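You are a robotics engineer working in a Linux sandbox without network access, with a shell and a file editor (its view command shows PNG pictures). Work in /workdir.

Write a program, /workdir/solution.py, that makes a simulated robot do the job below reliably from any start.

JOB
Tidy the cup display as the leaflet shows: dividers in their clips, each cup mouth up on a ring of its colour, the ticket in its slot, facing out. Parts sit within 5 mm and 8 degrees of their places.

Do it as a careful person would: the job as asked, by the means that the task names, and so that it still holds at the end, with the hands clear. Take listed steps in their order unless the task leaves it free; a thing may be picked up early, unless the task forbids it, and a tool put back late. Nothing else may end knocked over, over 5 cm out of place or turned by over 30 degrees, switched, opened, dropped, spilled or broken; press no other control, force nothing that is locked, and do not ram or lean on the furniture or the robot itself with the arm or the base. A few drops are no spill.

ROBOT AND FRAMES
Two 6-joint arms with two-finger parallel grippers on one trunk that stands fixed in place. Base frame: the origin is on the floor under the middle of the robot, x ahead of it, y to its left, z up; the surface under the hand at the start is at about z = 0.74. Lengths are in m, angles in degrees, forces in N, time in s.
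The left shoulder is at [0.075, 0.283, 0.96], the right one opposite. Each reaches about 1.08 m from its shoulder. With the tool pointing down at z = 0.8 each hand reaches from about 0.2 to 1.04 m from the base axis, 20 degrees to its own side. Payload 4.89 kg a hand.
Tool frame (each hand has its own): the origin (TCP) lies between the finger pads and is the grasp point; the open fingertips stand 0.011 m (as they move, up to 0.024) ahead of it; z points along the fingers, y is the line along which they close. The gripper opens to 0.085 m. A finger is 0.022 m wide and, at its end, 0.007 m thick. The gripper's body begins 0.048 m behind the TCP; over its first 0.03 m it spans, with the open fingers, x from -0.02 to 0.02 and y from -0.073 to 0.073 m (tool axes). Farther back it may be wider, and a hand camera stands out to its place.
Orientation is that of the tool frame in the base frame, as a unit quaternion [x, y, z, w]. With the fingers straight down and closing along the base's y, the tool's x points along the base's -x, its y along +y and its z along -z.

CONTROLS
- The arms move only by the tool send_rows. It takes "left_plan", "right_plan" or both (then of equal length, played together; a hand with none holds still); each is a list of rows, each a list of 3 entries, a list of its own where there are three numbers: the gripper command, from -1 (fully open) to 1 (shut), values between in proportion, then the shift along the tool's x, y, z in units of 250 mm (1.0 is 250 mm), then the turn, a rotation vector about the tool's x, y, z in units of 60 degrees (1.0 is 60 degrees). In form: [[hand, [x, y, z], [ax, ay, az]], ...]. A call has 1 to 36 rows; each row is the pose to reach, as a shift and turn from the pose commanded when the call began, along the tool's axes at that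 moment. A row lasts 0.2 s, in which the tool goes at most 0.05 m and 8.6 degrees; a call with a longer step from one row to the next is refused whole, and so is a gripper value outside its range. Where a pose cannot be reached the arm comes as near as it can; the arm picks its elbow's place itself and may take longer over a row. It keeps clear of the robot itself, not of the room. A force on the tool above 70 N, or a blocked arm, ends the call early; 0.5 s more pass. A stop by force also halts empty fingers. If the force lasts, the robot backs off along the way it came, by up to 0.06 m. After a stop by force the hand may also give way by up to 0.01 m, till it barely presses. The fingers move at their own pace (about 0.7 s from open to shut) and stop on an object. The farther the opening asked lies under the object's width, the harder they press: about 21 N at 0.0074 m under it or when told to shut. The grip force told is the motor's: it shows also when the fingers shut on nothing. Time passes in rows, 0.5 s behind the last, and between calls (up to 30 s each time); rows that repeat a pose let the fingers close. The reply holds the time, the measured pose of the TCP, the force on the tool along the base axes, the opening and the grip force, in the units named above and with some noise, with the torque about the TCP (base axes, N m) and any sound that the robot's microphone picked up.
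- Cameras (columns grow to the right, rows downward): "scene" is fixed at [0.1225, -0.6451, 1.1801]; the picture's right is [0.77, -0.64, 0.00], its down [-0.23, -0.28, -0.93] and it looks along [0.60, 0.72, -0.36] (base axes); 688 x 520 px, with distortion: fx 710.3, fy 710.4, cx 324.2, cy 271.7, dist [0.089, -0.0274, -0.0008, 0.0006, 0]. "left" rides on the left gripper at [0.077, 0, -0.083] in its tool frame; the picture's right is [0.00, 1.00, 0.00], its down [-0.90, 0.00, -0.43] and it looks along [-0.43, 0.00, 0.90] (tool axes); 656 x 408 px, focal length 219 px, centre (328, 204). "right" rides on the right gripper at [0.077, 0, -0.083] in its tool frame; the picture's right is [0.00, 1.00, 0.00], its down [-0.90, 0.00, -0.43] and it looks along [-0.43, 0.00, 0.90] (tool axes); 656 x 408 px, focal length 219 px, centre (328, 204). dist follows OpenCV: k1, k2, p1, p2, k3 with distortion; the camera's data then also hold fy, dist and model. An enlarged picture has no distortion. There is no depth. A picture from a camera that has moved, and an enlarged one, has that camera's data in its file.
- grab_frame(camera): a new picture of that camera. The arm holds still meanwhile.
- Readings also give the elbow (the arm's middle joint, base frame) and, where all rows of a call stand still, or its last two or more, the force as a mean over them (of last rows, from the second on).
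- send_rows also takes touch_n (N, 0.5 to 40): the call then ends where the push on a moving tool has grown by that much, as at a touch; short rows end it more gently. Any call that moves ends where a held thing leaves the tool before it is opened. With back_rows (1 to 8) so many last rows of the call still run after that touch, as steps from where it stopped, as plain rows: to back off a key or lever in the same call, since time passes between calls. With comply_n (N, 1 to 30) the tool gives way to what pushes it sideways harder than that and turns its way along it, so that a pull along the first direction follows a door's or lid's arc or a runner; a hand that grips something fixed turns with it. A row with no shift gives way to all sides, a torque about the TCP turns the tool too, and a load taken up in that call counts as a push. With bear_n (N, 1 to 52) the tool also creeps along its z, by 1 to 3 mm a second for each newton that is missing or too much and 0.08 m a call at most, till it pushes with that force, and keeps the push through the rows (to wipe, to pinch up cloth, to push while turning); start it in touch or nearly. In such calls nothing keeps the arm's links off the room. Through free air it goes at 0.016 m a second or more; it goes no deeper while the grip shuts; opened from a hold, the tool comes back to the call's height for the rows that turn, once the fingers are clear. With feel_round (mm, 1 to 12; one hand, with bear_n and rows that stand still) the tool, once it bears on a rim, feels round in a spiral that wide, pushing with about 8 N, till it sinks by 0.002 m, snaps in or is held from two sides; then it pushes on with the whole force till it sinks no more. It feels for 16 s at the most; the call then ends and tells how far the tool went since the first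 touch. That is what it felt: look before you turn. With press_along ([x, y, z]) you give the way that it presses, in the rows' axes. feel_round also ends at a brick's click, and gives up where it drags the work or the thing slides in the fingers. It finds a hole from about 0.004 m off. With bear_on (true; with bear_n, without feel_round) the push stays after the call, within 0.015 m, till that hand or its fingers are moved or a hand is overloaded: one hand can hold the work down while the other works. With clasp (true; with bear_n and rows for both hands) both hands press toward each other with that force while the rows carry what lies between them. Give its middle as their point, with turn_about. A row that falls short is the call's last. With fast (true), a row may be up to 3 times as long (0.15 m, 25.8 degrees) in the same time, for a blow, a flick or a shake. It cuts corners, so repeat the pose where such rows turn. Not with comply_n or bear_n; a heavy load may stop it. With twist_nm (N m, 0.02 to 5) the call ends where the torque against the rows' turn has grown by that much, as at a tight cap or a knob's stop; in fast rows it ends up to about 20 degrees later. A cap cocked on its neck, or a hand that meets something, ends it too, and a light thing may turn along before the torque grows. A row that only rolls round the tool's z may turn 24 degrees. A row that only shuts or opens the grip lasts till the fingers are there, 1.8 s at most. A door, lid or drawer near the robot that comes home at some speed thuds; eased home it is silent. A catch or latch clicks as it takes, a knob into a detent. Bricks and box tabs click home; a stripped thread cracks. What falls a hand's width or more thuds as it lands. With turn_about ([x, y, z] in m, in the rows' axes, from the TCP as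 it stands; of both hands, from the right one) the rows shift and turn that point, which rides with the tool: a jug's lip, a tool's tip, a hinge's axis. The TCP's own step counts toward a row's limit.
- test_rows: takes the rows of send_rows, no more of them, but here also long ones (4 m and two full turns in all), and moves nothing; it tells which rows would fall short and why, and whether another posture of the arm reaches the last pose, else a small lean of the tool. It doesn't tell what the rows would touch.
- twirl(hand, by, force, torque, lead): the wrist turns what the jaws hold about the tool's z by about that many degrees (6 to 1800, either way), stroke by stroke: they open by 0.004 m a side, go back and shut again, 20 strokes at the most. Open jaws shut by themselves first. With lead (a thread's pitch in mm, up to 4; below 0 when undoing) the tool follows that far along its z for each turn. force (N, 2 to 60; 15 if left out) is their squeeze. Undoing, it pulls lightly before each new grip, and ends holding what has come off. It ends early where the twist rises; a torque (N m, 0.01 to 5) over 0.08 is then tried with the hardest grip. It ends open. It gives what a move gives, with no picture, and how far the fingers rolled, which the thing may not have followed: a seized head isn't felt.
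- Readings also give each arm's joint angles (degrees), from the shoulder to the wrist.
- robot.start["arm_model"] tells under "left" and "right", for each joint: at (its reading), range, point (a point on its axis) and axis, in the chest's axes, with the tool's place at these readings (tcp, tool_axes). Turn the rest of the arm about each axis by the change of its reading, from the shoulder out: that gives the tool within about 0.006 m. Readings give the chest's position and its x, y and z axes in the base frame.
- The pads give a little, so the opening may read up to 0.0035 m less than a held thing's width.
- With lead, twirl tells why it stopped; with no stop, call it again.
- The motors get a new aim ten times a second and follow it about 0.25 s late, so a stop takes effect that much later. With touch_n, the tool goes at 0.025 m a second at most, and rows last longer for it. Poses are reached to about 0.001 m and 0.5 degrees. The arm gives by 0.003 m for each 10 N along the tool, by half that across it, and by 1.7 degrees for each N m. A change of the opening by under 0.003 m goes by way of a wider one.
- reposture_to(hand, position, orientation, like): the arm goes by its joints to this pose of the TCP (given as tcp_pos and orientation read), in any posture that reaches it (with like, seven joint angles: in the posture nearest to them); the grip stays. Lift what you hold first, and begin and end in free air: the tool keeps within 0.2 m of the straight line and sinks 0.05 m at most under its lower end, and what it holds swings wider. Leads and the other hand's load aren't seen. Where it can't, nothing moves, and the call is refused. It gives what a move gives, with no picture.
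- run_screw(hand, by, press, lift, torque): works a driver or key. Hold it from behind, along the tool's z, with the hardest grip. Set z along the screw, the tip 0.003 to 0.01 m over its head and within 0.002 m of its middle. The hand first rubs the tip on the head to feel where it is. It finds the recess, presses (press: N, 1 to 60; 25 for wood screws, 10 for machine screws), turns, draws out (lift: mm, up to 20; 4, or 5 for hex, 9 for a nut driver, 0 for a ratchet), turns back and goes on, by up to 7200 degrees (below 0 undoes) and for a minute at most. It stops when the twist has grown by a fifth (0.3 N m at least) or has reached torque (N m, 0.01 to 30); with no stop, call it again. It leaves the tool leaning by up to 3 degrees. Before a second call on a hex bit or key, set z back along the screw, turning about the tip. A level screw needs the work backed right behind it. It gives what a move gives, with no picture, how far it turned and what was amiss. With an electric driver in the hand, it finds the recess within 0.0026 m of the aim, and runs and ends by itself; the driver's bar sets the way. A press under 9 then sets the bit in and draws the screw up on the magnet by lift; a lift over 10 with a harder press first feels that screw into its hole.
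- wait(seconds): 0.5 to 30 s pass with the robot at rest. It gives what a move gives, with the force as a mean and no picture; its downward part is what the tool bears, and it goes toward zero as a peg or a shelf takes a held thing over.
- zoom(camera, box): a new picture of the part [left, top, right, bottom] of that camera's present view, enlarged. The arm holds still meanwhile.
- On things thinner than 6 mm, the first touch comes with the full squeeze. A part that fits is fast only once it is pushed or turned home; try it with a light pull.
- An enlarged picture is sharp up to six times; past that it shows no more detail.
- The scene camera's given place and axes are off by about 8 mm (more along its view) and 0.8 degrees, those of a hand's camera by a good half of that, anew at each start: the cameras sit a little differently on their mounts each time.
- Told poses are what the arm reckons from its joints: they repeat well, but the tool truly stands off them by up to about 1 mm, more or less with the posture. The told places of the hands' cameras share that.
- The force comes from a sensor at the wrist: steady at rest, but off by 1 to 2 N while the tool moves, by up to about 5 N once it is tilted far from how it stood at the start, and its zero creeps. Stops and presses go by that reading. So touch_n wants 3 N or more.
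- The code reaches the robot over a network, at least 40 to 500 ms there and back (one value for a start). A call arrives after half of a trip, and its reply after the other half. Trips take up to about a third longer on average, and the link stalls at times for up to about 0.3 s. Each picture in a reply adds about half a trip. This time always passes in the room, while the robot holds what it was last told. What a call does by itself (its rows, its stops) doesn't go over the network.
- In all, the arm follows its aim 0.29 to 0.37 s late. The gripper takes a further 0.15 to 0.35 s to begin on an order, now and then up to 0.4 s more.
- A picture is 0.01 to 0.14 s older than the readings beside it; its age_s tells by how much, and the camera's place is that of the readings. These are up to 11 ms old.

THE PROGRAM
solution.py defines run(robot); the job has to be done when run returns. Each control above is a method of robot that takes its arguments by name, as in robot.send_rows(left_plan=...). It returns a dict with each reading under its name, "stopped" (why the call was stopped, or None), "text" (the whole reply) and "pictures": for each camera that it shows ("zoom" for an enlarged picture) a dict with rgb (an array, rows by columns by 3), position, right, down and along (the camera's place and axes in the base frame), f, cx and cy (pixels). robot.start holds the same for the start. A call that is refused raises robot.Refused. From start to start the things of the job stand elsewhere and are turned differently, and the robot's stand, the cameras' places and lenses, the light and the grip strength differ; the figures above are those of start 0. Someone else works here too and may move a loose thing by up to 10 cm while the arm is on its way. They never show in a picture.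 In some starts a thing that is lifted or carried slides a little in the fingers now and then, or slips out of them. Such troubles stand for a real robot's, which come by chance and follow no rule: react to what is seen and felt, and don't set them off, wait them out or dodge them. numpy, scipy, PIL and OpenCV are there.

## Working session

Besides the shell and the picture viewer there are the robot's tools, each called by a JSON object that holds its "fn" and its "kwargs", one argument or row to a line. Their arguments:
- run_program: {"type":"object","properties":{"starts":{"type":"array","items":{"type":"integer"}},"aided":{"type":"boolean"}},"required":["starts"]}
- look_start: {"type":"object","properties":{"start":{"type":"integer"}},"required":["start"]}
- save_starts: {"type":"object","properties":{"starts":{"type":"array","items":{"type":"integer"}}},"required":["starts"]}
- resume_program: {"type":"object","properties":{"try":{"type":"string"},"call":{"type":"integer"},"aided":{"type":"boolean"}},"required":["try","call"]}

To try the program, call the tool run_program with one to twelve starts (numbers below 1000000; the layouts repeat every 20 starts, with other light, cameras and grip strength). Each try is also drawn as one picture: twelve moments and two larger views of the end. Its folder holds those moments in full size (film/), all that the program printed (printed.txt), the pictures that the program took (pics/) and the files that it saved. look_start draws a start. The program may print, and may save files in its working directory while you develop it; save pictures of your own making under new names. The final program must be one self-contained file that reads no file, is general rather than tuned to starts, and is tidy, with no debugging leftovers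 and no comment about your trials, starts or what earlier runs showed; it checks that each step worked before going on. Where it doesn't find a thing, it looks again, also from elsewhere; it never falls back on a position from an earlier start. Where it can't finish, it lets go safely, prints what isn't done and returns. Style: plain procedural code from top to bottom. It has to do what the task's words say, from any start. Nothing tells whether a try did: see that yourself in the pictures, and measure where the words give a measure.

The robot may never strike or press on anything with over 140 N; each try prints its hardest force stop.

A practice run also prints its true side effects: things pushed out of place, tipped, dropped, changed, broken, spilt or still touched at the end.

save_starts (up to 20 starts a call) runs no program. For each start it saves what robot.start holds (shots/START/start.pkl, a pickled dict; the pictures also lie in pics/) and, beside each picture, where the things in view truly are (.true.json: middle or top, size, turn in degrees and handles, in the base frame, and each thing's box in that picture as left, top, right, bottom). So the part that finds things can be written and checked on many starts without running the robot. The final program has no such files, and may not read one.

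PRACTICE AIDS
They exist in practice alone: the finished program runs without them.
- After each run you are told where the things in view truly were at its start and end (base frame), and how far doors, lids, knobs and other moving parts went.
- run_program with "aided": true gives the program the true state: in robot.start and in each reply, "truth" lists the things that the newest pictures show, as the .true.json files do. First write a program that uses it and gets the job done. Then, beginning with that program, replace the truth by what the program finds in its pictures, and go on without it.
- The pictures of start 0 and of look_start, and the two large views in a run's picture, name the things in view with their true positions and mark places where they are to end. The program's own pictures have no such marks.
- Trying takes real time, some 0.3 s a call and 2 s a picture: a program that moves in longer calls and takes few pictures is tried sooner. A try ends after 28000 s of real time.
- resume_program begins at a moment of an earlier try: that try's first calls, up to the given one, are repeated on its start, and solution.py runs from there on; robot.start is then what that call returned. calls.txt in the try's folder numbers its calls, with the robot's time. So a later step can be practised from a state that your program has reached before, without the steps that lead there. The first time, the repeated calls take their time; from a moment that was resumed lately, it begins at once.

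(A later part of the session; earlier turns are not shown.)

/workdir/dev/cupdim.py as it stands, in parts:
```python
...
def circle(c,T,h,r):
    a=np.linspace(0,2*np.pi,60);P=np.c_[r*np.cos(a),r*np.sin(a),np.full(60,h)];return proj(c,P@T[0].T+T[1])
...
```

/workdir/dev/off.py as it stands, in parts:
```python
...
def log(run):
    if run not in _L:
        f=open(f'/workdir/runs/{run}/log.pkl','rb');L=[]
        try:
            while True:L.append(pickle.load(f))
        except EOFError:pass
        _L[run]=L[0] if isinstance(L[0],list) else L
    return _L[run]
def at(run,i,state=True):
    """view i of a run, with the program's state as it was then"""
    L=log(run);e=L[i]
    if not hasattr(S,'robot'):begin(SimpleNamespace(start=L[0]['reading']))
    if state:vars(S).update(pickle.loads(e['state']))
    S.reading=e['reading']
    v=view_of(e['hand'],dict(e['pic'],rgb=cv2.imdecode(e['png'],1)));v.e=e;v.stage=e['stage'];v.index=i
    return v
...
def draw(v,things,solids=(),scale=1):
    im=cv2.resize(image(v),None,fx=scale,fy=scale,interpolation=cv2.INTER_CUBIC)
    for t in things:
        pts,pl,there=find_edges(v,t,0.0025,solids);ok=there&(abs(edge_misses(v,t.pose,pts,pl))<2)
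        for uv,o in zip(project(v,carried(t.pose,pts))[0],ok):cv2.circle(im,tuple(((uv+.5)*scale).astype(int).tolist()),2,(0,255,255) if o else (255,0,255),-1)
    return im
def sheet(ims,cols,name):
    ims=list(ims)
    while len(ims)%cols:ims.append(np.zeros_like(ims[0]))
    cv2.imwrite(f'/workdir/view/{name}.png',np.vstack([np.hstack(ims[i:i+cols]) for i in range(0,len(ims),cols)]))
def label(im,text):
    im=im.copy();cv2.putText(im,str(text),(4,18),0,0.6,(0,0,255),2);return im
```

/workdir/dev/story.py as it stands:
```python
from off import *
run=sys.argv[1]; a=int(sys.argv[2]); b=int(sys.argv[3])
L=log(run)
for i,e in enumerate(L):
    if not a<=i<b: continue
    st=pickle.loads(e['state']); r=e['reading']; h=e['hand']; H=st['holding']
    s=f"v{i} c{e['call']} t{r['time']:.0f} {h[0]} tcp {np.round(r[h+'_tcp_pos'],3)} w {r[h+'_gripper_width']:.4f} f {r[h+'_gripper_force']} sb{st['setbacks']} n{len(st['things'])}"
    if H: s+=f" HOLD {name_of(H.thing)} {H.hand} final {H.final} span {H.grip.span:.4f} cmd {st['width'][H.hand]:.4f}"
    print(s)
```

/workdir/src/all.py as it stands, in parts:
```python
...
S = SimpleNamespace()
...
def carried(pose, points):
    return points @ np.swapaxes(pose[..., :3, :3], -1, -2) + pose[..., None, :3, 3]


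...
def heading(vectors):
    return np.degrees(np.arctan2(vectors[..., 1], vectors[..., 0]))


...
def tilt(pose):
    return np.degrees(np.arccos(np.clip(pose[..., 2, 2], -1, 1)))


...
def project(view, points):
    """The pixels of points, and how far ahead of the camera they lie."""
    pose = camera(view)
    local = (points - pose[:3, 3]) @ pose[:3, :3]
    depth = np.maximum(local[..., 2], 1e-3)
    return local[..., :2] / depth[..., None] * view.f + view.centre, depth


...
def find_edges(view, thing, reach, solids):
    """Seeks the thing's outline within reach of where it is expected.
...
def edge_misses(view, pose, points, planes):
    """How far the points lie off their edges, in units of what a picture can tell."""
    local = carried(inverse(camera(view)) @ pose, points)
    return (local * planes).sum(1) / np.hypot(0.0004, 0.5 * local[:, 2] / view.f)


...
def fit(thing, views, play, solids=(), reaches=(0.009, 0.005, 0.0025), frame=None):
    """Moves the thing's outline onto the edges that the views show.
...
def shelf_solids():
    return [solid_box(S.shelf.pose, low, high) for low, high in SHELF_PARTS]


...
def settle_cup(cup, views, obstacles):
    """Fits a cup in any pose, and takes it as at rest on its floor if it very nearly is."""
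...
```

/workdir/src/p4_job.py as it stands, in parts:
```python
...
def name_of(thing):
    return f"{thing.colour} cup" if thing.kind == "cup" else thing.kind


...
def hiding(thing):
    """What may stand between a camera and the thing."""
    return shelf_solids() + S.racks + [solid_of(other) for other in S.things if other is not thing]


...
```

```bash
cd /workdir; tail -8 runs/023_start21/notes.txt; sed -n '410,424p' runs/023_start21/calls.txt; cd dev; cat > t1.py <<'E'
from off import *
run='023_start21'
ims=[]
for i in (82,83,84,95,96,92):
    v=at(run,i); t=[t for t in S.things if t.kind=='ticket'][0]
    print(i, t.pose[:3,3], heading(t.pose[:3,0]), tilt(t.pose), [ (x['centre'],x['yaw'],x['tilt']) for x in v.e['truth'] if 'ticket' in x['name']])
    im=draw(v,[t],hiding(t),scale=4)
    uv=(project(v,t.pose[None,:3,3])[0][0]*4).astype(int)
    im=np.pad(im,((300,300),(300,300),(0,0)))[uv[1]+100:uv[1]+500,uv[0]+50:uv[0]+550]
    ims.append(label(im,i))
sheet(ims,3,'a')
E
python3 t1.py
```

```text
[c78 v31 t197]    !! stopped in row 1 (right hand): the force on the tool changed by as much as was asked; the commanded pose now lies on the row's line, as far along as the tool got ["stopped in row 1 (right hand): the force on the tool changed by as much as was asked; the commanded pose now lies on the row's line, as far along as the tool go"]
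[c123 v41 t294]    !! stopped in row 1 (left hand): the force on the tool changed by as much as was asked; the commanded pose now lies on the row's line, as far along as the tool got ["stopped in row 1 (left hand): the force on the tool changed by as much as was asked; the commanded pose now lies on the row's line, as far along as the tool got"]
[c348 v73 t736]    !! stopped in row 2 (left hand): the held thing left the tool; the commanded pose is now the measured one ['stopped in row 2 (left hand): the held thing left the tool; the commanded pose is now the measured one']
410 864.3 s grab_frame
411 868.1 s send_rows
412 868.5 s grab_frame
413 870.0 s send_rows
414 873.1 s send_rows
415 875.0 s send_rows
416 876.6 s send_rows
417 878.1 s send_rows
418 880.0 s send_rows
419 882.0 s send_rows
420 885.5 s send_rows
421 890.9 s send_rows
422 891.4 s grab_frame
423 894.9 s send_rows
424 895.3 s grab_frame
82 [ 0.645 -0.44   0.767] 0.13411155678252454 0.25892732943832825 [([0.645, -0.44, 0.767], -180.0, 0)]
83 [ 0.645 -0.44   0.767] 0.13411155678252454 0.25892732943832825 [([0.645, -0.44, 0.767], -180.0, 0)]
84 [ 0.645 -0.44   0.766] -0.05936148289823567 0.8937137942145497 [([0.645, -0.44, 0.767], -180.0, 0)]
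95 [ 0.646 -0.44   0.795] -0.08790524292032079 1.775007624258033 [([0.645, -0.44, 0.767], -180.0, 0)]
96 [ 0.646 -0.44   0.795] -0.08790524292032079 1.775007624258033 [([0.645, -0.44, 0.767], -180.0, 0)]
92 [ 0.645 -0.44   0.786] -0.1165729592201425 0.8064693610160248 [([0.645, -0.44, 0.767], -180.0, 0)]
```

View /workdir/view/a.png

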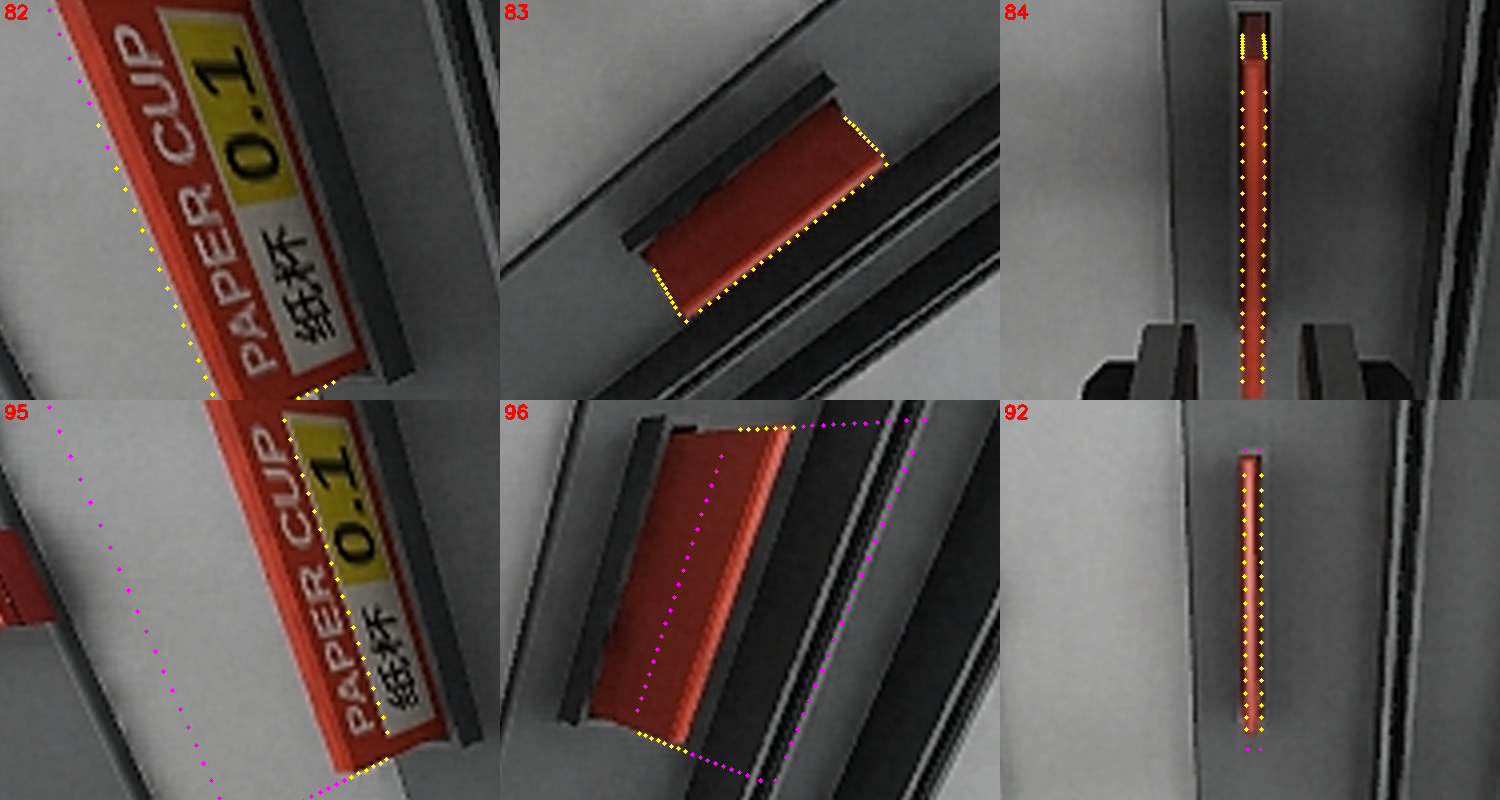

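```bash
cd /workdir/dev; python3 story.py 023_start23 40 135 | grep -v "^v.* [lr] tcp .* 0\.96\|1\.07" ; cat > t2.py <<'E'
from off import *
run=sys.argv[1]; key=sys.argv[2]
last=None
for i,e in enumerate(log(run)):
    ts=sorted((t['centre'],t['tilt'],t['yaw'],t.get('size')) for t in e['truth'] or [] if key in t['name'])
    s=str([(t[0],t[1]) for t in ts])
    if s!=last and int(sys.argv[3])<=i<int(sys.argv[4]): print(i,e['call'],s)
    last=s
E
python3 t2.py 023_start23 blue 40 120
```

```text
v40 c110 t222 r tcp [ 0.665 -0.085  0.928] w 0.0047 f 33.4 sb0 n12 HOLD blue cup right final True span 0.0000 cmd 0.0000
v41 c115 t230 r tcp [ 0.664 -0.085  0.879] w 0.0199 f 0.1 sb0 n12
v42 c118 t238 l tcp [0.489 0.364 0.866] w 0.0199 f 0.1 sb0 n12
v43 c125 t251 l tcp [ 0.66  -0.046  0.899] w 0.0047 f 33.7 sb0 n12 HOLD orange cup left final True span 0.0000 cmd 0.0000
v44 c130 t258 l tcp [ 0.662 -0.045  0.878] w 0.0199 f 0.1 sb0 n12
v45 c132 t263 l tcp [0.821 0.277 0.831] w 0.0675 f 0.0 sb0 n12
v46 c146 t287 l tcp [0.808 0.309 0.798] w 0.0538 f 0.2 sb0 n12 HOLD green cup left final False span 0.0510 cmd 0.0535
v47 c151 t293 l tcp [0.807 0.309 0.837] w 0.0667 f 0.1 sb0 n12
v48 c153 t298 l tcp [0.807 0.288 0.866] w 0.0203 f 0.1 sb0 n12
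v49 c160 t310 l tcp [0.601 0.012 0.929] w 0.0047 f 34.0 sb0 n12 HOLD green cup left final True span 0.0000 cmd 0.0000
v50 c165 t317 l tcp [0.602 0.011 0.878] w 0.0199 f 0.0 sb0 n12
v51 c167 t321 l tcp [0.507 0.151 0.832] w 0.0671 f 0.2 sb0 n12
v52 c181 t341 l tcp [0.514 0.19  0.801] w 0.0538 f 0.3 sb0 n12 HOLD blue cup left final False span 0.0508 cmd 0.0533
v53 c186 t347 l tcp [0.513 0.191 0.857] w 0.0671 f 0.1 sb0 n12
v57 c196 t363 l tcp [0.616 0.066 0.959] w 0.0792 f 0.0 sb1 n12
v62 c207 t386 r tcp [ 0.617 -0.134  0.959] w 0.0199 f 0.0 sb1 n12
v64 c212 t403 l tcp [0.493 0.157 0.828] w 0.0671 f 0.1 sb1 n12
v65 c226 t423 l tcp [0.512 0.194 0.798] w 0.0542 f 0.9 sb1 n12 HOLD blue cup left final False span 0.0510 cmd 0.0535
v66 c231 t429 l tcp [0.512 0.194 0.838] w 0.0671 f 0.0 sb1 n12
v67 c234 t440 r tcp [0.484 0.209 0.866] w 0.0199 f 0.0 sb0 n12
v68 c241 t452 r tcp [ 0.61  -0.076  0.899] w 0.0051 f 34.1 sb0 n12 HOLD blue cup right final True span 0.0000 cmd 0.0000
v69 c246 t459 r tcp [ 0.61  -0.076  0.878] w 0.0199 f 0.1 sb0 n12
v70 c249 t470 l tcp [0.736 0.154 0.833] w 0.0671 f 0.1 sb0 n12
v71 c267 t495 l tcp [0.711 0.197 0.797] w 0.0530 f 0.7 sb0 n12 HOLD orange cup left final False span 0.0508 cmd 0.0523
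v72 c272 t501 l tcp [0.71  0.196 0.837] w 0.0671 f 0.1 sb0 n12
v73 c274 t506 l tcp [0.693 0.167 0.866] w 0.0199 f 0.1 sb0 n12
v74 c281 t517 l tcp [ 0.597 -0.051  0.913] w 0.0043 f 34.0 sb0 n12 HOLD orange cup left final True span 0.0000 cmd 0.0000
v75 c286 t525 l tcp [ 0.598 -0.051  0.878] w 0.0199 f 0.0 sb0 n12
v76 c289 t535 r tcp [ 0.547 -0.229  0.833] w 0.0667 f 0.0 sb0 n12
v77 c311 t565 r tcp [ 0.44  -0.259  0.798] w 0.0519 f 1.0 sb0 n12 HOLD green cup right final False span 0.0507 cmd 0.0512
v78 c316 t571 r tcp [ 0.439 -0.26   0.837] w 0.0667 f 0.0 sb0 n12
v79 c319 t582 l tcp [ 0.415 -0.277  0.869] w 0.0199 f 0.1 sb0 n12
v80 c326 t594 l tcp [0.535 0.007 0.883] w 0.0047 f 33.8 sb0 n12 HOLD green cup left final True span 0.0000 cmd 0.0000
v81 c331 t601 l tcp [0.535 0.008 0.879] w 0.0199 f 0.0 sb0 n12
v82 c333 t605 l tcp [0.61  0.301 0.833] w 0.0671 f 0.1 sb0 n12
v83 c351 t629 l tcp [0.612 0.287 0.798] w 0.0523 f 1.3 sb0 n12 HOLD blue cup left final False span 0.0508 cmd 0.0523
v84 c356 t635 l tcp [0.613 0.286 0.838] w 0.0671 f 0.1 sb0 n12
v85 c358 t638 l tcp [0.602 0.316 0.866] w 0.0199 f 0.1 sb0 n12
v86 c365 t652 l tcp [ 0.565 -0.08   0.896] w 0.0047 f 33.7 sb0 n12 HOLD blue cup left final True span 0.0000 cmd 0.0000
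v87 c370 t659 l tcp [ 0.565 -0.08   0.877] w 0.0199 f 0.0 sb0 n12
v88 c373 t670 r tcp [ 0.756 -0.22   0.833] w 0.0667 f 0.1 sb0 n12
v89 c398 t703 r tcp [ 0.436 -0.26   0.793] w 0.0515 f 0.9 sb0 n12 HOLD orange cup right final False span 0.0508 cmd 0.0513
v90 c403 t709 r tcp [ 0.436 -0.261  0.832] w 0.0671 f 0.2 sb0 n12
v91 c406 t720 l tcp [ 0.437 -0.261  0.833] w 0.0667 f 0.0 sb0 n12
v92 c424 t745 l tcp [ 0.429 -0.253  0.798] w 0.0534 f 1.2 sb0 n12 HOLD orange cup left final False span 0.0510 cmd 0.0525
v93 c429 t751 l tcp [ 0.428 -0.254  0.838] w 0.0671 f 0.1 sb0 n12
v94 c431 t754 l tcp [ 0.407 -0.263  0.866] w 0.0203 f 0.1 sb0 n12
v95 c438 t766 l tcp [ 0.527 -0.049  0.899] w 0.0043 f 33.5 sb0 n12 HOLD orange cup left final True span 0.0000 cmd 0.0000
v96 c443 t773 l tcp [ 0.528 -0.05   0.878] w 0.0199 f 0.1 sb0 n12
v97 c446 t783 r tcp [ 0.698 -0.253  0.853] w 0.0671 f 0.0 sb0 n12
v98 c448 t787 r tcp [ 0.646 -0.404  0.909] w 0.0671 f 0.0 sb0 n12
v99 c450 t792 r tcp [ 0.645 -0.388  0.854] w 0.0140 f 0.1 sb0 n12
v100 c458 t809 r tcp [ 0.496 -0.039  0.879] w 0.0039 f 33.0 sb0 n12 HOLD ticket right final True span 0.0000 cmd 0.0000
v101 c459 t809 l tcp [0.359 0.093 1.002] w 0.0199 f 0.0 sb0 n12 HOLD ticket right final True span 0.0000 cmd 0.0000
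v102 c461 t812 r tcp [ 0.496 -0.039  0.821] w 0.0039 f 32.4 sb0 n12 HOLD ticket right final True span 0.0000 cmd 0.0000
v103 c462 t812 l tcp [0.359 0.093 1.002] w 0.0199 f 0.0 sb0 n12 HOLD ticket right final True span 0.0000 cmd 0.0000
v104 c467 t818 r tcp [ 0.495 -0.039  0.86 ] w 0.0140 f 0.0 sb0 n12
v105 c468 t818 l tcp [0.359 0.093 1.002] w 0.0199 f 0.1 sb0 n12
v106 c471 t826 r tcp [0.618 0.01  0.947] w 0.0140 f 0.0 sb0 n12
v107 c473 t828 r tcp [0.514 0.086 0.895] w 0.0140 f 0.0 sb0 n12
v108 c475 t831 r tcp [ 0.552 -0.027  0.94 ] w 0.0140 f 0.1 sb0 n12
v117 c495 t875 r tcp [ 0.618 -0.134  0.959] w 0.0140 f 0.0 sb0 n11
v119 c500 t892 l tcp [ 0.362 -0.014  0.987] w 0.0199 f 0.0 sb0 n11
v120 c502 t895 l tcp [ 0.517 -0.004  0.939] w 0.0199 f 0.1 sb0 n11
v121 c504 t898 l tcp [0.648 0.166 0.94 ] w 0.0199 f 0.1 sb0 n11
v122 c506 t902 l tcp [0.465 0.415 1.019] w 0.0199 f 0.0 sb0 n11
v124 c511 t914 r tcp [ 0.361 -0.054  0.99 ] w 0.0140 f 0.1 sb0 n11
v125 c513 t917 r tcp [ 0.517 -0.063  0.94 ] w 0.0140 f 0.0 sb0 n11
v126 c515 t921 r tcp [ 0.646 -0.234  0.94 ] w 0.0140 f 0.1 sb0 n11
v127 c517 t925 r tcp [ 0.468 -0.483  1.021] w 0.0140 f 0.0 sb0 n11
v133 c530 t958 l tcp [0.797 0.266 1.069] w 0.0199 f 0.1 sb1 n11
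v134 c533 t967 r tcp [ 0.398 -0.133  0.959] w 0.0140 f 0.0 sb1 n11
40 110 [([0.512, 0.151, 0.765], 83), ([0.614, 0.297, 0.765], 83), ([0.689, -0.097, 0.893], 1)]
41 115 [([0.512, 0.151, 0.765], 83), ([0.614, 0.297, 0.765], 83), ([0.688, -0.097, 0.783], 0)]
52 181 [([0.5, 0.157, 0.761], 85), ([0.614, 0.297, 0.765], 83), ([0.688, -0.097, 0.783], 0)]
53 186 [([0.5, 0.157, 0.763], 85), ([0.614, 0.297, 0.765], 83), ([0.688, -0.097, 0.783], 0)]
65 226 [([0.508, 0.191, 0.787], 1), ([0.614, 0.297, 0.765], 83), ([0.688, -0.097, 0.783], 0)]
66 231 [([0.508, 0.192, 0.771], 1), ([0.614, 0.297, 0.765], 83), ([0.688, -0.097, 0.783], 0)]
68 241 [([0.614, 0.297, 0.765], 83), ([0.62, -0.101, 0.864], 1), ([0.688, -0.097, 0.783], 0)]
69 246 [([0.614, 0.297, 0.765], 83), ([0.62, -0.101, 0.783], 1), ([0.688, -0.097, 0.783], 0)]
83 351 [([0.606, 0.29, 0.789], 0), ([0.62, -0.101, 0.783], 1), ([0.688, -0.097, 0.783], 0)]
84 356 [([0.607, 0.29, 0.771], 0), ([0.62, -0.101, 0.783], 1), ([0.688, -0.097, 0.783], 0)]
86 365 [([0.552, -0.103, 0.862], 2), ([0.62, -0.101, 0.783], 1), ([0.688, -0.097, 0.783], 0)]
87 370 [([0.552, -0.103, 0.783], 0), ([0.62, -0.101, 0.783], 1), ([0.688, -0.097, 0.783], 0)]
```

```bash
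cd /workdir; sed -n '165,187p' runs/023_start23/calls.txt | tr '\n' ';'; cd dev; cat > t3.py <<'E'
from off import *
run=sys.argv[1]; idx=list(map(int,sys.argv[2:]))
ims=[]
for i in idx:
    v=at(run,i); ims.append(label(draw(v,[t for t in S.things],shelf_solids()),i))
    print(i, v.hand, {k[len(v.hand)+1:]:x for k,x in S.reading.items() if k.startswith(v.hand) and ('force' in k or 'width' in k)})
sheet(ims,min(3,len(ims)) if len(ims)!=4 else 2,'a')
E
python3 t3.py 023_start23 51 52 53 64 65 66
```

```text
165 317.5 s grab_frame;166 321.4 s send_rows;167 321.5 s grab_frame;168 322.6 s send_rows;169 325.3 s send_rows;170 327.1 s send_rows;171 328.2 s wait;172 329.3 s wait;173 330.4 s wait;174 332.2 s send_rows;175 333.3 s wait;176 334.4 s wait;177 335.5 s wait;178 337.0 s send_rows;179 338.0 s send_rows;180 341.4 s send_rows;181 341.5 s grab_frame;182 342.6 s send_rows;183 343.6 s send_rows;184 345.2 s send_rows;185 346.9 s send_rows;186 347.0 s grab_frame;187 348.6 s send_rows;51 left {'wrist_force': [0.0, 0.9, 0.8], 'gripper_width': 0.0671, 'gripper_force': 0.2}
52 left {'wrist_force': [1.2, 1.0, 3.0], 'gripper_width': 0.0538, 'gripper_force': 0.3}
53 left {'wrist_force': [-0.2, 1.4, 0.4], 'gripper_width': 0.0671, 'gripper_force': 0.1}
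64 left {'wrist_force': [-1.2, 1.4, 1.2], 'mean force': [-0.87, 0.91, 1.67], 'gripper_width': 0.0671, 'gripper_force': 0.1}
65 left {'wrist_force': [1.0, 1.1, -0.1], 'gripper_width': 0.0542, 'gripper_force': 0.9}
66 left {'wrist_force': [1.4, 1.7, -0.4], 'gripper_width': 0.0671, 'gripper_force': 0.0}
```

View /workdir/view/a.png

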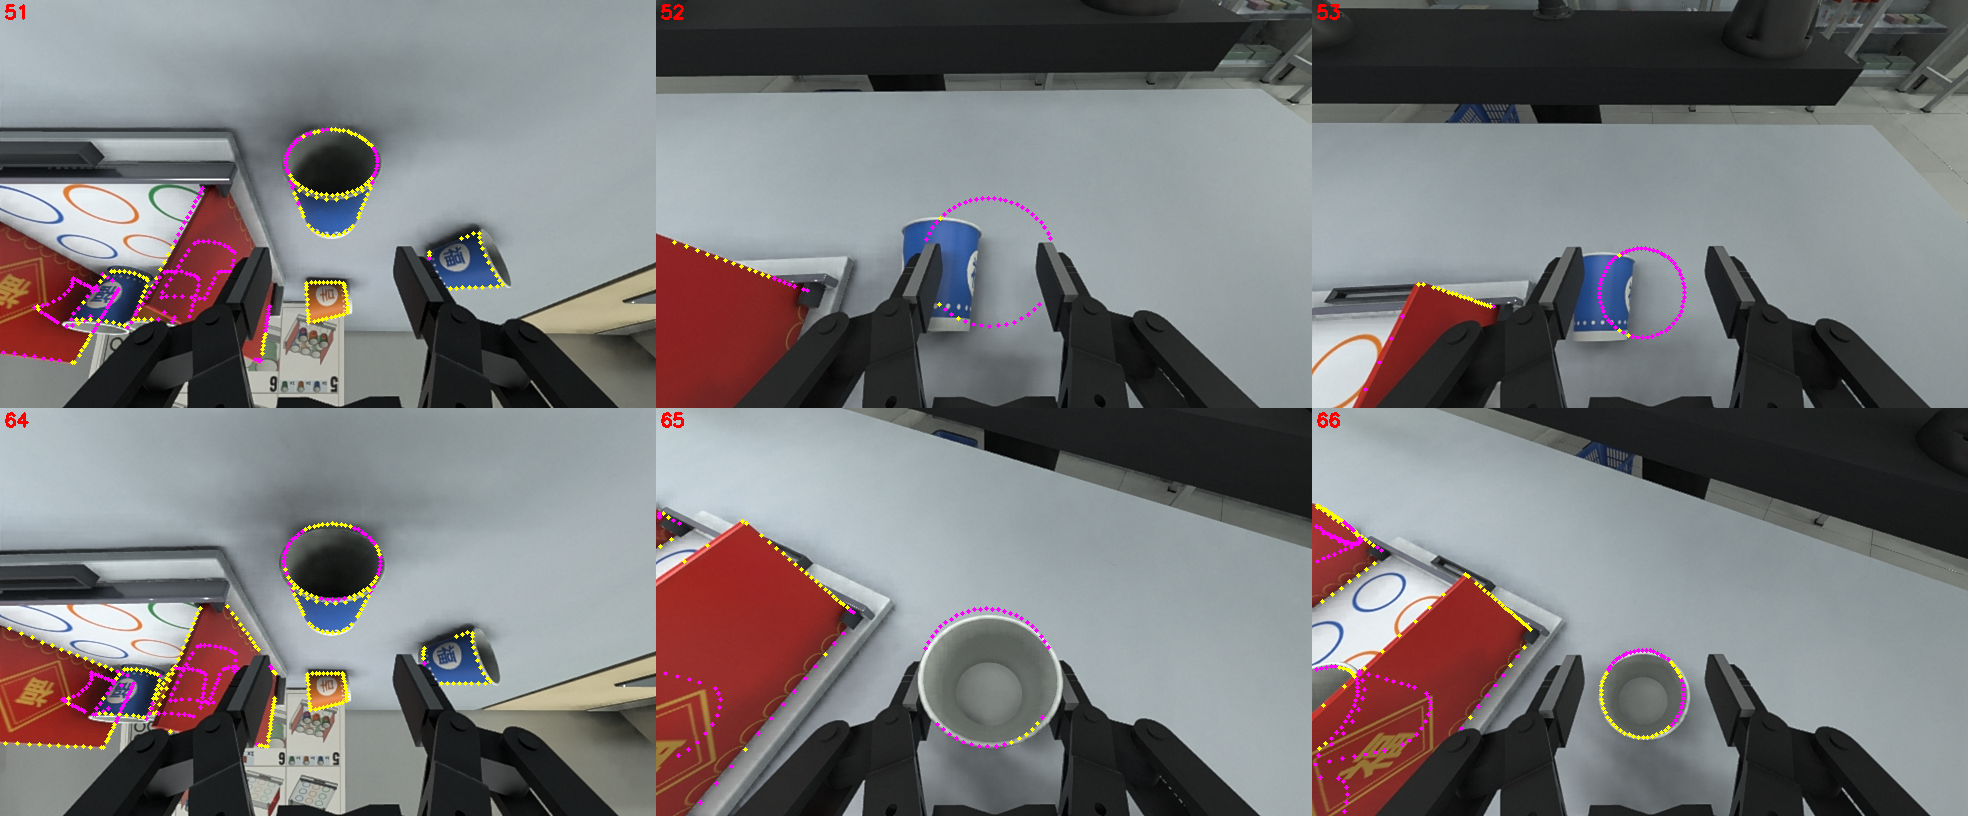

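```bash
cd /workdir; for r in 014 015 016 017 018 019; do echo == $r; head -c 1500 runs/${r}_start3/printed.txt; done; for r in runs/013_*; do echo $r; grep -h "gripped 0.0[45]" $r/notes.txt | awk '{printf "%s/%s ", $5,$6}'; echo; done; for r in runs/020_*; do echo $r; grep -h "gripped 0.0[45]" $r/notes.txt | awk '{printf "%s/%s/%s ", $5,$6,$8}'; echo; done
```

```text
== 014
{'time': 758.4, 'left_gripper_width': 0.0468, 'left_gripper_force': 2.6, 'right_gripper_width': 0.0668, 'right_gripper_force': 0.1}
== 015
{'time': 756.3, 'left_gripper_width': 0.0676, 'left_gripper_force': 0.1, 'right_gripper_width': 0.0668, 'right_gripper_force': 0.1}
time: 756.3
left_tcp_pos: [0.4378, -0.26, 0.7718]
left_orientation: [0.0, 0.966, 0.002, -0.258]
left_wrist_force: [-1.5, 0.7, -1.1]
left_wrist_torque: [-0.09, -0.11, 0.03]
left_gripper_width: 0.0676
left_gripper_force: 0.1
left_joint angles: [44.6, 61.9, 0.0, 49.1, 88.6, 69.6, 40.5]
left_elbow: [0.3221, 0.152, 1.1598]
right_tcp_pos: [0.4212, -0.4995, 1.0104]
right_orientation: [-0.003, 1.0, -0.002, -0.002]
right_wrist_force: [0.4, -0.3, 0.4]
right_wrist_torque: [0.04, 0.05, 0.0]
right_gripper_width: 0.0668
right_gripper_force: 0.1
right_joint angles: [-33.5, -17.8, 0.0, 124.4, 106.5, 90.3, -33.8]
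right_elbow: [-0.0449, -0.3421, 1.365]
left joints allow a turn about the tool's z of: [210.0, -130.0]
chest position: [0.0001, 0.0002, 0.9602]
chest axes: [[1.0, 0.0, 0.0], [0.0, 1.0, 0.0], [0.0, 0.0, 1.0]]
== 016
{'time': 459.3, 'left_gripper_width': 0.048, 'left_gripper_force': 1.4, 'right_gripper_width': 0.02, 'right_gripper_force': 0.1}
time: 459.3
left_tcp_pos: [0.7355, 0.1545, 0.7933]
left_orientation: [0.704, -0.682, -0.141, -0.139]
left_wrist_force: [-1.3, -0.6, -0.8]
left_wrist_torque: [0.14, -0.14, -0.09]
left_gripper_width: 0.048
left_gripper_force: 1.4
left_joint angles: [17.9, 49.5, 0.0, 72.2, 113.8, 111.4, 111.3]
left_elbow: [0.3651, 0.314, 1.2358]
right_tcp_pos: [0.4195, -0.4999, 1.0117]
right_orientation: [0.002, 1.0, -0.001, -0.001]
right_wrist_force: [0.2, 0.1, 1.0]
right_wrist_torque: [-0.01, 0.03, 0.01]
right_gripper_width: 0.02
right_gripper_force: 0.1
right_joint angles: [-33.8, -18.2, 0.0, 124.5, 106.3, 90.1, -33.6]
right_elbow: [-0.0469, -0.3401, 1.364]
left joints allow a turn about the tool's z of: [280.0, -60.0]
chest position: [0.0001, 0.0002, 0.9602]
chest axes: [[1.0, 0.0, 0.0], [0.0, 1.0, 0.0], [0.0, 0.0, 1.0]]
== 017
{'time': 454.9, 'left_gripper_width': 0.0676, 'left_gripper_force': 0.1, 'right_gripper_width': 0.02, 'right_gripper_force': 0.1}
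time: 454.9
left_tcp_pos: [0.7354, 0.1549, 0.7731]
left_orientation: [0.704, -0.681, -0.142, -0.139]
left_wrist_force: [-1.7, -0.3, 0.2]
left_wrist_torque: [0.05, -0.21, -0.1]
left_gripper_width: 0.0676
left_gripper_force: 0.1
left_joint angles: [17.9, 51.0, 0.0, 72.7, 115.7, 111.5, 111.3]
left_elbow: [0.3721, 0.312, 1.2268]
right_tcp_pos: [0.4195, -0.4999, 1.0117]
right_orientation: [0.002, 1.0, -0.001, -0.001]
right_wrist_force: [-0.3, -0.3, 0.3]
right_wrist_torque: [0.03, -0.03, 0.01]
right_gripper_width: 0.02
right_gripper_force: 0.1
right_joint angles: [-33.8, -18.2, 0.0, 124.5, 106.3, 90.1, -33.6]
right_elbow: [-0.0469, -0.3401, 1.364]
left joints allow a turn about the tool's z of: [280.0, -60.0]
chest position: [0.0001, 0.0002, 0.9602]
chest axes: [[1.0, 0.0, 0.0], [0.0, 1.0, 0.0], [0.0, 0.0, 1.0]]
== 018
0.054 54.3/0.1>54.3/0.1 54.3/0.1>54.3/0.0 54.3/0.1>54.3/0.1 54.3/0.1>54.3/0.1 54.3/0.1>54.3/0.0 54.3/0.0>54.3/0.0 54.3/0.0>54.3/0.0 54.3/0.0>54.3/0.2
0.053 53.6/0.0>53.6/0.1 53.6/0.1>53.6/0.0 53.6/0.1>53.6/0.1 53.6/0.0>53.6/0.1 53.6/0.0>53.6/0.1 53.6/0.1>53.6/0.1 53.6/0.0>53.6/0.0 53.6/0.0>53.6/0.1
0.052 52.0/1.1>52.0/1.2 52.4/0.5>52.4/1.0 52.4/0.8>52.4/0.8 52.8/1.1>52.8/0.9 52.0/1.2>52.0/0.9 52.4/0.2>52.4/0.5 52.4/0.7>52.4/0.5 50.4/1.1>50.8/1.0
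0.051 50.4/0.4>50.4/1.4 51.2/6.4>50.1/1.5 51.2/1.4>51.2/1.2 50.4/1.5>50.4/1.5 50.4/1.5>50.4/1.5 52.4/0.1L>51.6/0.9 49.7/0.8>49.7/0.7 50.8/0.5>50.8/1.1
0.0505 49.1/1.4>49.1/1.2 50.4/1.4>50.4/0.3 50.8/0.6>50.8/1.3 49.7/1.5>49.7/1.3 50.8/0.8>50.8/0.6 50.1/1.2>50.1/1.2 50.4/1.3>50.4/1.0 50.4/0.8>50.4/1.4
0.05 49.1/2.1>49.1/1.8 50.4/0.8>50.4/1.3 49.7/1.2>49.7/1.9 49.1/1.6>49.1/1.8 50.4/1.1>50.4/1.1 49.1/1.6>49.1/1.4 49.7/1.5>49.7/2.1 48.8/2.0>48.8/2.5
0.0495 50.1/1.5>50.1/1.3 48.8/1.9>48.8/1.9 49.1/2.3>49.1/1.9 50.1/0.8LCRACKH>50.1/0.6 48.8/1.2>48.8/1.3 50.1/1.0>50.1/0.8 48.8/0.9>48.8/0.9 48.4/1.2>48.8/1.7
312.40369844436646
== 019
52.5 54.3/0.1 54.3/0.0 52.8/1.1 | 52.8/0.7 52.8/1.1 52.8/0.7 [ 0.  0. 49.] 83 2.0 52.8/0.7 [0.735 0.161 0.765]
52.4 54.9/0.3 53.6/0.1 52.4/0.7 | 52.4/0.5 52.4/1.5 52.4/0.9 [ 0.  1. 49.] 83 2.0 52.4/0.2 [0.735 0.161 0.765]
51.3 54.3/0.0 53.6/0.0 67.6/0.1 52.0/1.1L | 52.0/0.7 52.0/0.6 52.0/0.4 [ 0.  1. 50.] 83 2.0 52.0/1.1 [0.735 0.162 0.765]
50.2 54.9/0.1 52.8/0.0 52.8/0.1 51.6/0.2 48.8/2.2 | 48.8/1.4 48.8/1.2 48.8/1.5 [ 0.  1. 49.] 84 2.0 48.8/1.8 [0.735 0.163 0.765]
51.1 54.9/0.0 53.6/0.1 52.4/0.2 51.2/1.2 | 51.2/0.8 51.2/0.7 51.2/1.1 [ 1.  0. 49.] 83 2.0 51.2/1.1 [0.735 0.163 0.765]
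52.0 54.0/0.0 54.0/0.1 52.4/0.7 | 52.4/0.7 52.4/1.2 52.4/1.3 [ 0.  1. 49.] 83 1.0 52.4/1.0 [0.737 0.163 0.765]
50.9 54.3/0.1 53.2/0.1 60.1/0.0 51.2/0.5 | 51.2/1.0 51.2/1.0 51.2/0.7 [ 1.  3. 50.] 83 2.0 51.2/0.8 [0.737 0.165 0.765]
51.8 54.0/0.0 53.2/0.1 52.8/1.1 | 52.8/1.4 52.4/0.8 52.8/1.7 [ 0.  2. 50.] 83 2.0 52.4/1.2 [0.736 0.165 0.765]
50.7 53.6/0.0 53.6/0.1 56.0/0.1 49.7/1.2 | 49.7/1.1 49.7/1.7 49.7/1.2 [ 1.  3. 49.] 83 1.0 49.7/2.1 [0.736 0.167 0.765]
51.6 53.2/0.1 53.2/0.2 52.0/1.1 | 52.0/1.2 52.0/0.4 52.0/1.1 [ 0.  1. 49.] 84 1.0 52.0/0.5 [0.736 0.168 0.765]
262.40905594825745
runs/013_start0
0.0484/2.1 0.0484/1.4 0.0484/1.5 0.0484/1.5 0.0493/0.1 0.0484/0.9 0.0476/2.4 0.0487/2.1 
runs/013_start1

runs/013_start2
0.0483/0.9 0.048/0.8 0.048/1.9 0.0467/2.7 0.048/1.9 0.0477/0.6 0.0477/0.5 
runs/013_start3
0.0484/0.5 0.0476/2.5 0.048/0.4 0.0476/1.3 0.0476/1.1 0.048/1.8 0.0464/3.2 
runs/013_start4
0.048/1.8 0.0476/1.8 0.048/2.6 0.048/2.4 0.0476/2.4 0.0476/1.9 0.0476/1.1 0.0476/0.5 0.0472/1.2 0.0476/1.2 0.0476/1.0 0.0472/1.3 0.0476/0.8 0.0476/1.4 0.046/1.8 
runs/013_start8
0.0485/1.2 0.0468/0.2 0.0451/2.6 0.048/2.1 0.048/1.1 0.048/2.1 0.0475/2.0 
runs/020_start10
0.0524/0.8/-1.5 0.0532/1.1/-2.5 0.0532/0.0/-1.5 0.0532/1.5/-1.5 0.0532/0.7/-1.5 0.0521/0.8/-0.5 0.0532/0.6/-1.5 
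runs/020_start13
0.0525/1.1/-0.5 0.0515/0.6/-0.5 0.0533/1.2/-1.5 0.0528/0.3/-1.5 0.0533/0.2/-1.5 0.0525/1.1/-1.5 0.0533/1.2/-1.5 0.0533/0.6/-1.5 
runs/020_start15
0.0536/0.6/-1.5 0.0528/1.1/-1.5 0.0536/1.5/-1.5 0.0524/1.1/-1.5 0.0532/1.0/-1.5 0.0528/0.8/-1.5 
runs/020_start18
0.0503/0.8/-0.5 0.0529/0.8/-1.5 0.0524/1.0/-1.5 0.0529/1.0/-1.5 0.0536/0.7/-2.5 0.0496/0.9/-0.5 0.0532/0.4/-1.5 
runs/020_start19
0.052/0.9/-0.5 0.0525/1.0/-1.5 0.0528/1.2/-1.5 0.0528/0.8/-1.5 0.0541/0.8/-2.5 0.0525/1.4/-0.5 0.0533/0.9/-1.5 
runs/020_start5
0.0524/1.0/-1.5 0.0528/1.1/-1.5 0.0507/0.7/-0.5 0.0517/1.0/-0.5 0.0536/0.7/-2.5 0.0524/0.9/-1.5 
runs/020_start6
0.0535/0.3/-1.5 0.0532/0.3/-1.5 0.0532/0.9/-1.5 0.0524/0.7/-1.5 0.0532/0.7/-1.5 0.0524/0.8/-0.5 0.0532/0.5/-1.5 0.0521/1.3/-0.5 0.0535/1.1/-1.5 
runs/020_start7
0.0519/0.9/-0.5 0.0523/0.4/-1.5 0.0519/1.1/-0.5 0.053/1.1/-1.5 0.053/0.8/-1.5 0.0519/0.5/-0.5 0.0523/1.2/-0.5 
runs/020_start9
0.0532/0.9/-1.5 0.0532/0.4/-1.5 0.0524/1.1/-1.5 0.0508/0.7/-0.5 0.0536/1.0/-1.5 0.0529/1.0/-1.5 
```

```bash
cd /workdir/dev; cat > t4.py <<'E'
from off import *
run='023_start23'
V=[at(run,i) for i in (106,107,108)]
ims=[]
for t in S.things:
    f=settle_cup(t,V,hiding(t)) if t.kind=='cup' else fit(t, V, [0.005, 0.005, 0.001, 2, 0.5, 2], hiding(t), reaches=(0.006, 0.004, 0.0025))
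    print(name_of(t),t.pose[:3,3],round(f.seen,2),f.expected,f.pose[:3,3],round(float(tilt(f.pose)),1))
for v in V:
    im=draw(v,[],scale=2)
    for t in S.things:
        pts,pl,there=find_edges(v,t,0.0025,hiding(t));ok=there&(abs(edge_misses(v,t.pose,pts,pl))<2)
        for uv,o in zip(project(v,carried(t.pose,pts))[0],ok):cv2.circle(im,tuple(((uv+.5)*2).astype(int).tolist()),1,(0,255,255) if o else (255,0,255),-1)
    uv=(project(v,S.shelf.pose[None,:3,3]+[0,0,0.04])[0][0]*2).astype(int)
    ims.append(np.pad(im,((400,400),(400,400),(0,0)))[uv[1]+100:uv[1]+700,uv[0]+80:uv[0]+720])
sheet(ims,3,'a')
E
python3 t4.py
```

```text
divider [ 0.623 -0.142  0.797] 0.85 53 [ 0.623 -0.141  0.797] 1.3
divider [0.612 0.076 0.797] 0.86 153 [0.613 0.077 0.796] 2.7
ticket [ 0.49  -0.038  0.773] 0.82 145 [ 0.491 -0.039  0.772] 2.1
green cup [0.547 0.031 0.783] 0.8 236 [0.547 0.031 0.783] 0.0
green cup [0.68  0.037 0.783] 0.78 239 [0.68  0.037 0.783] 0.0
green cup [0.614 0.034 0.783] 0.75 250 [0.613 0.034 0.783] 0.0
orange cup [ 0.549 -0.036  0.783] 0.81 252 [ 0.549 -0.037  0.783] 0.0
orange cup [ 0.616 -0.032  0.783] 0.9 233 [ 0.616 -0.033  0.783] 0.0
orange cup [ 0.683 -0.031  0.783] 0.96 223 [ 0.683 -0.03   0.783] 0.0
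blue cup [ 0.552 -0.102  0.783] 0.93 120 [ 0.552 -0.102  0.783] 0.0
blue cup [ 0.688 -0.097  0.783] 0.85 173 [ 0.687 -0.096  0.783] 0.0
blue cup [ 0.621 -0.1    0.783] 0.47 196 [ 0.619 -0.1    0.783] 0.0
```

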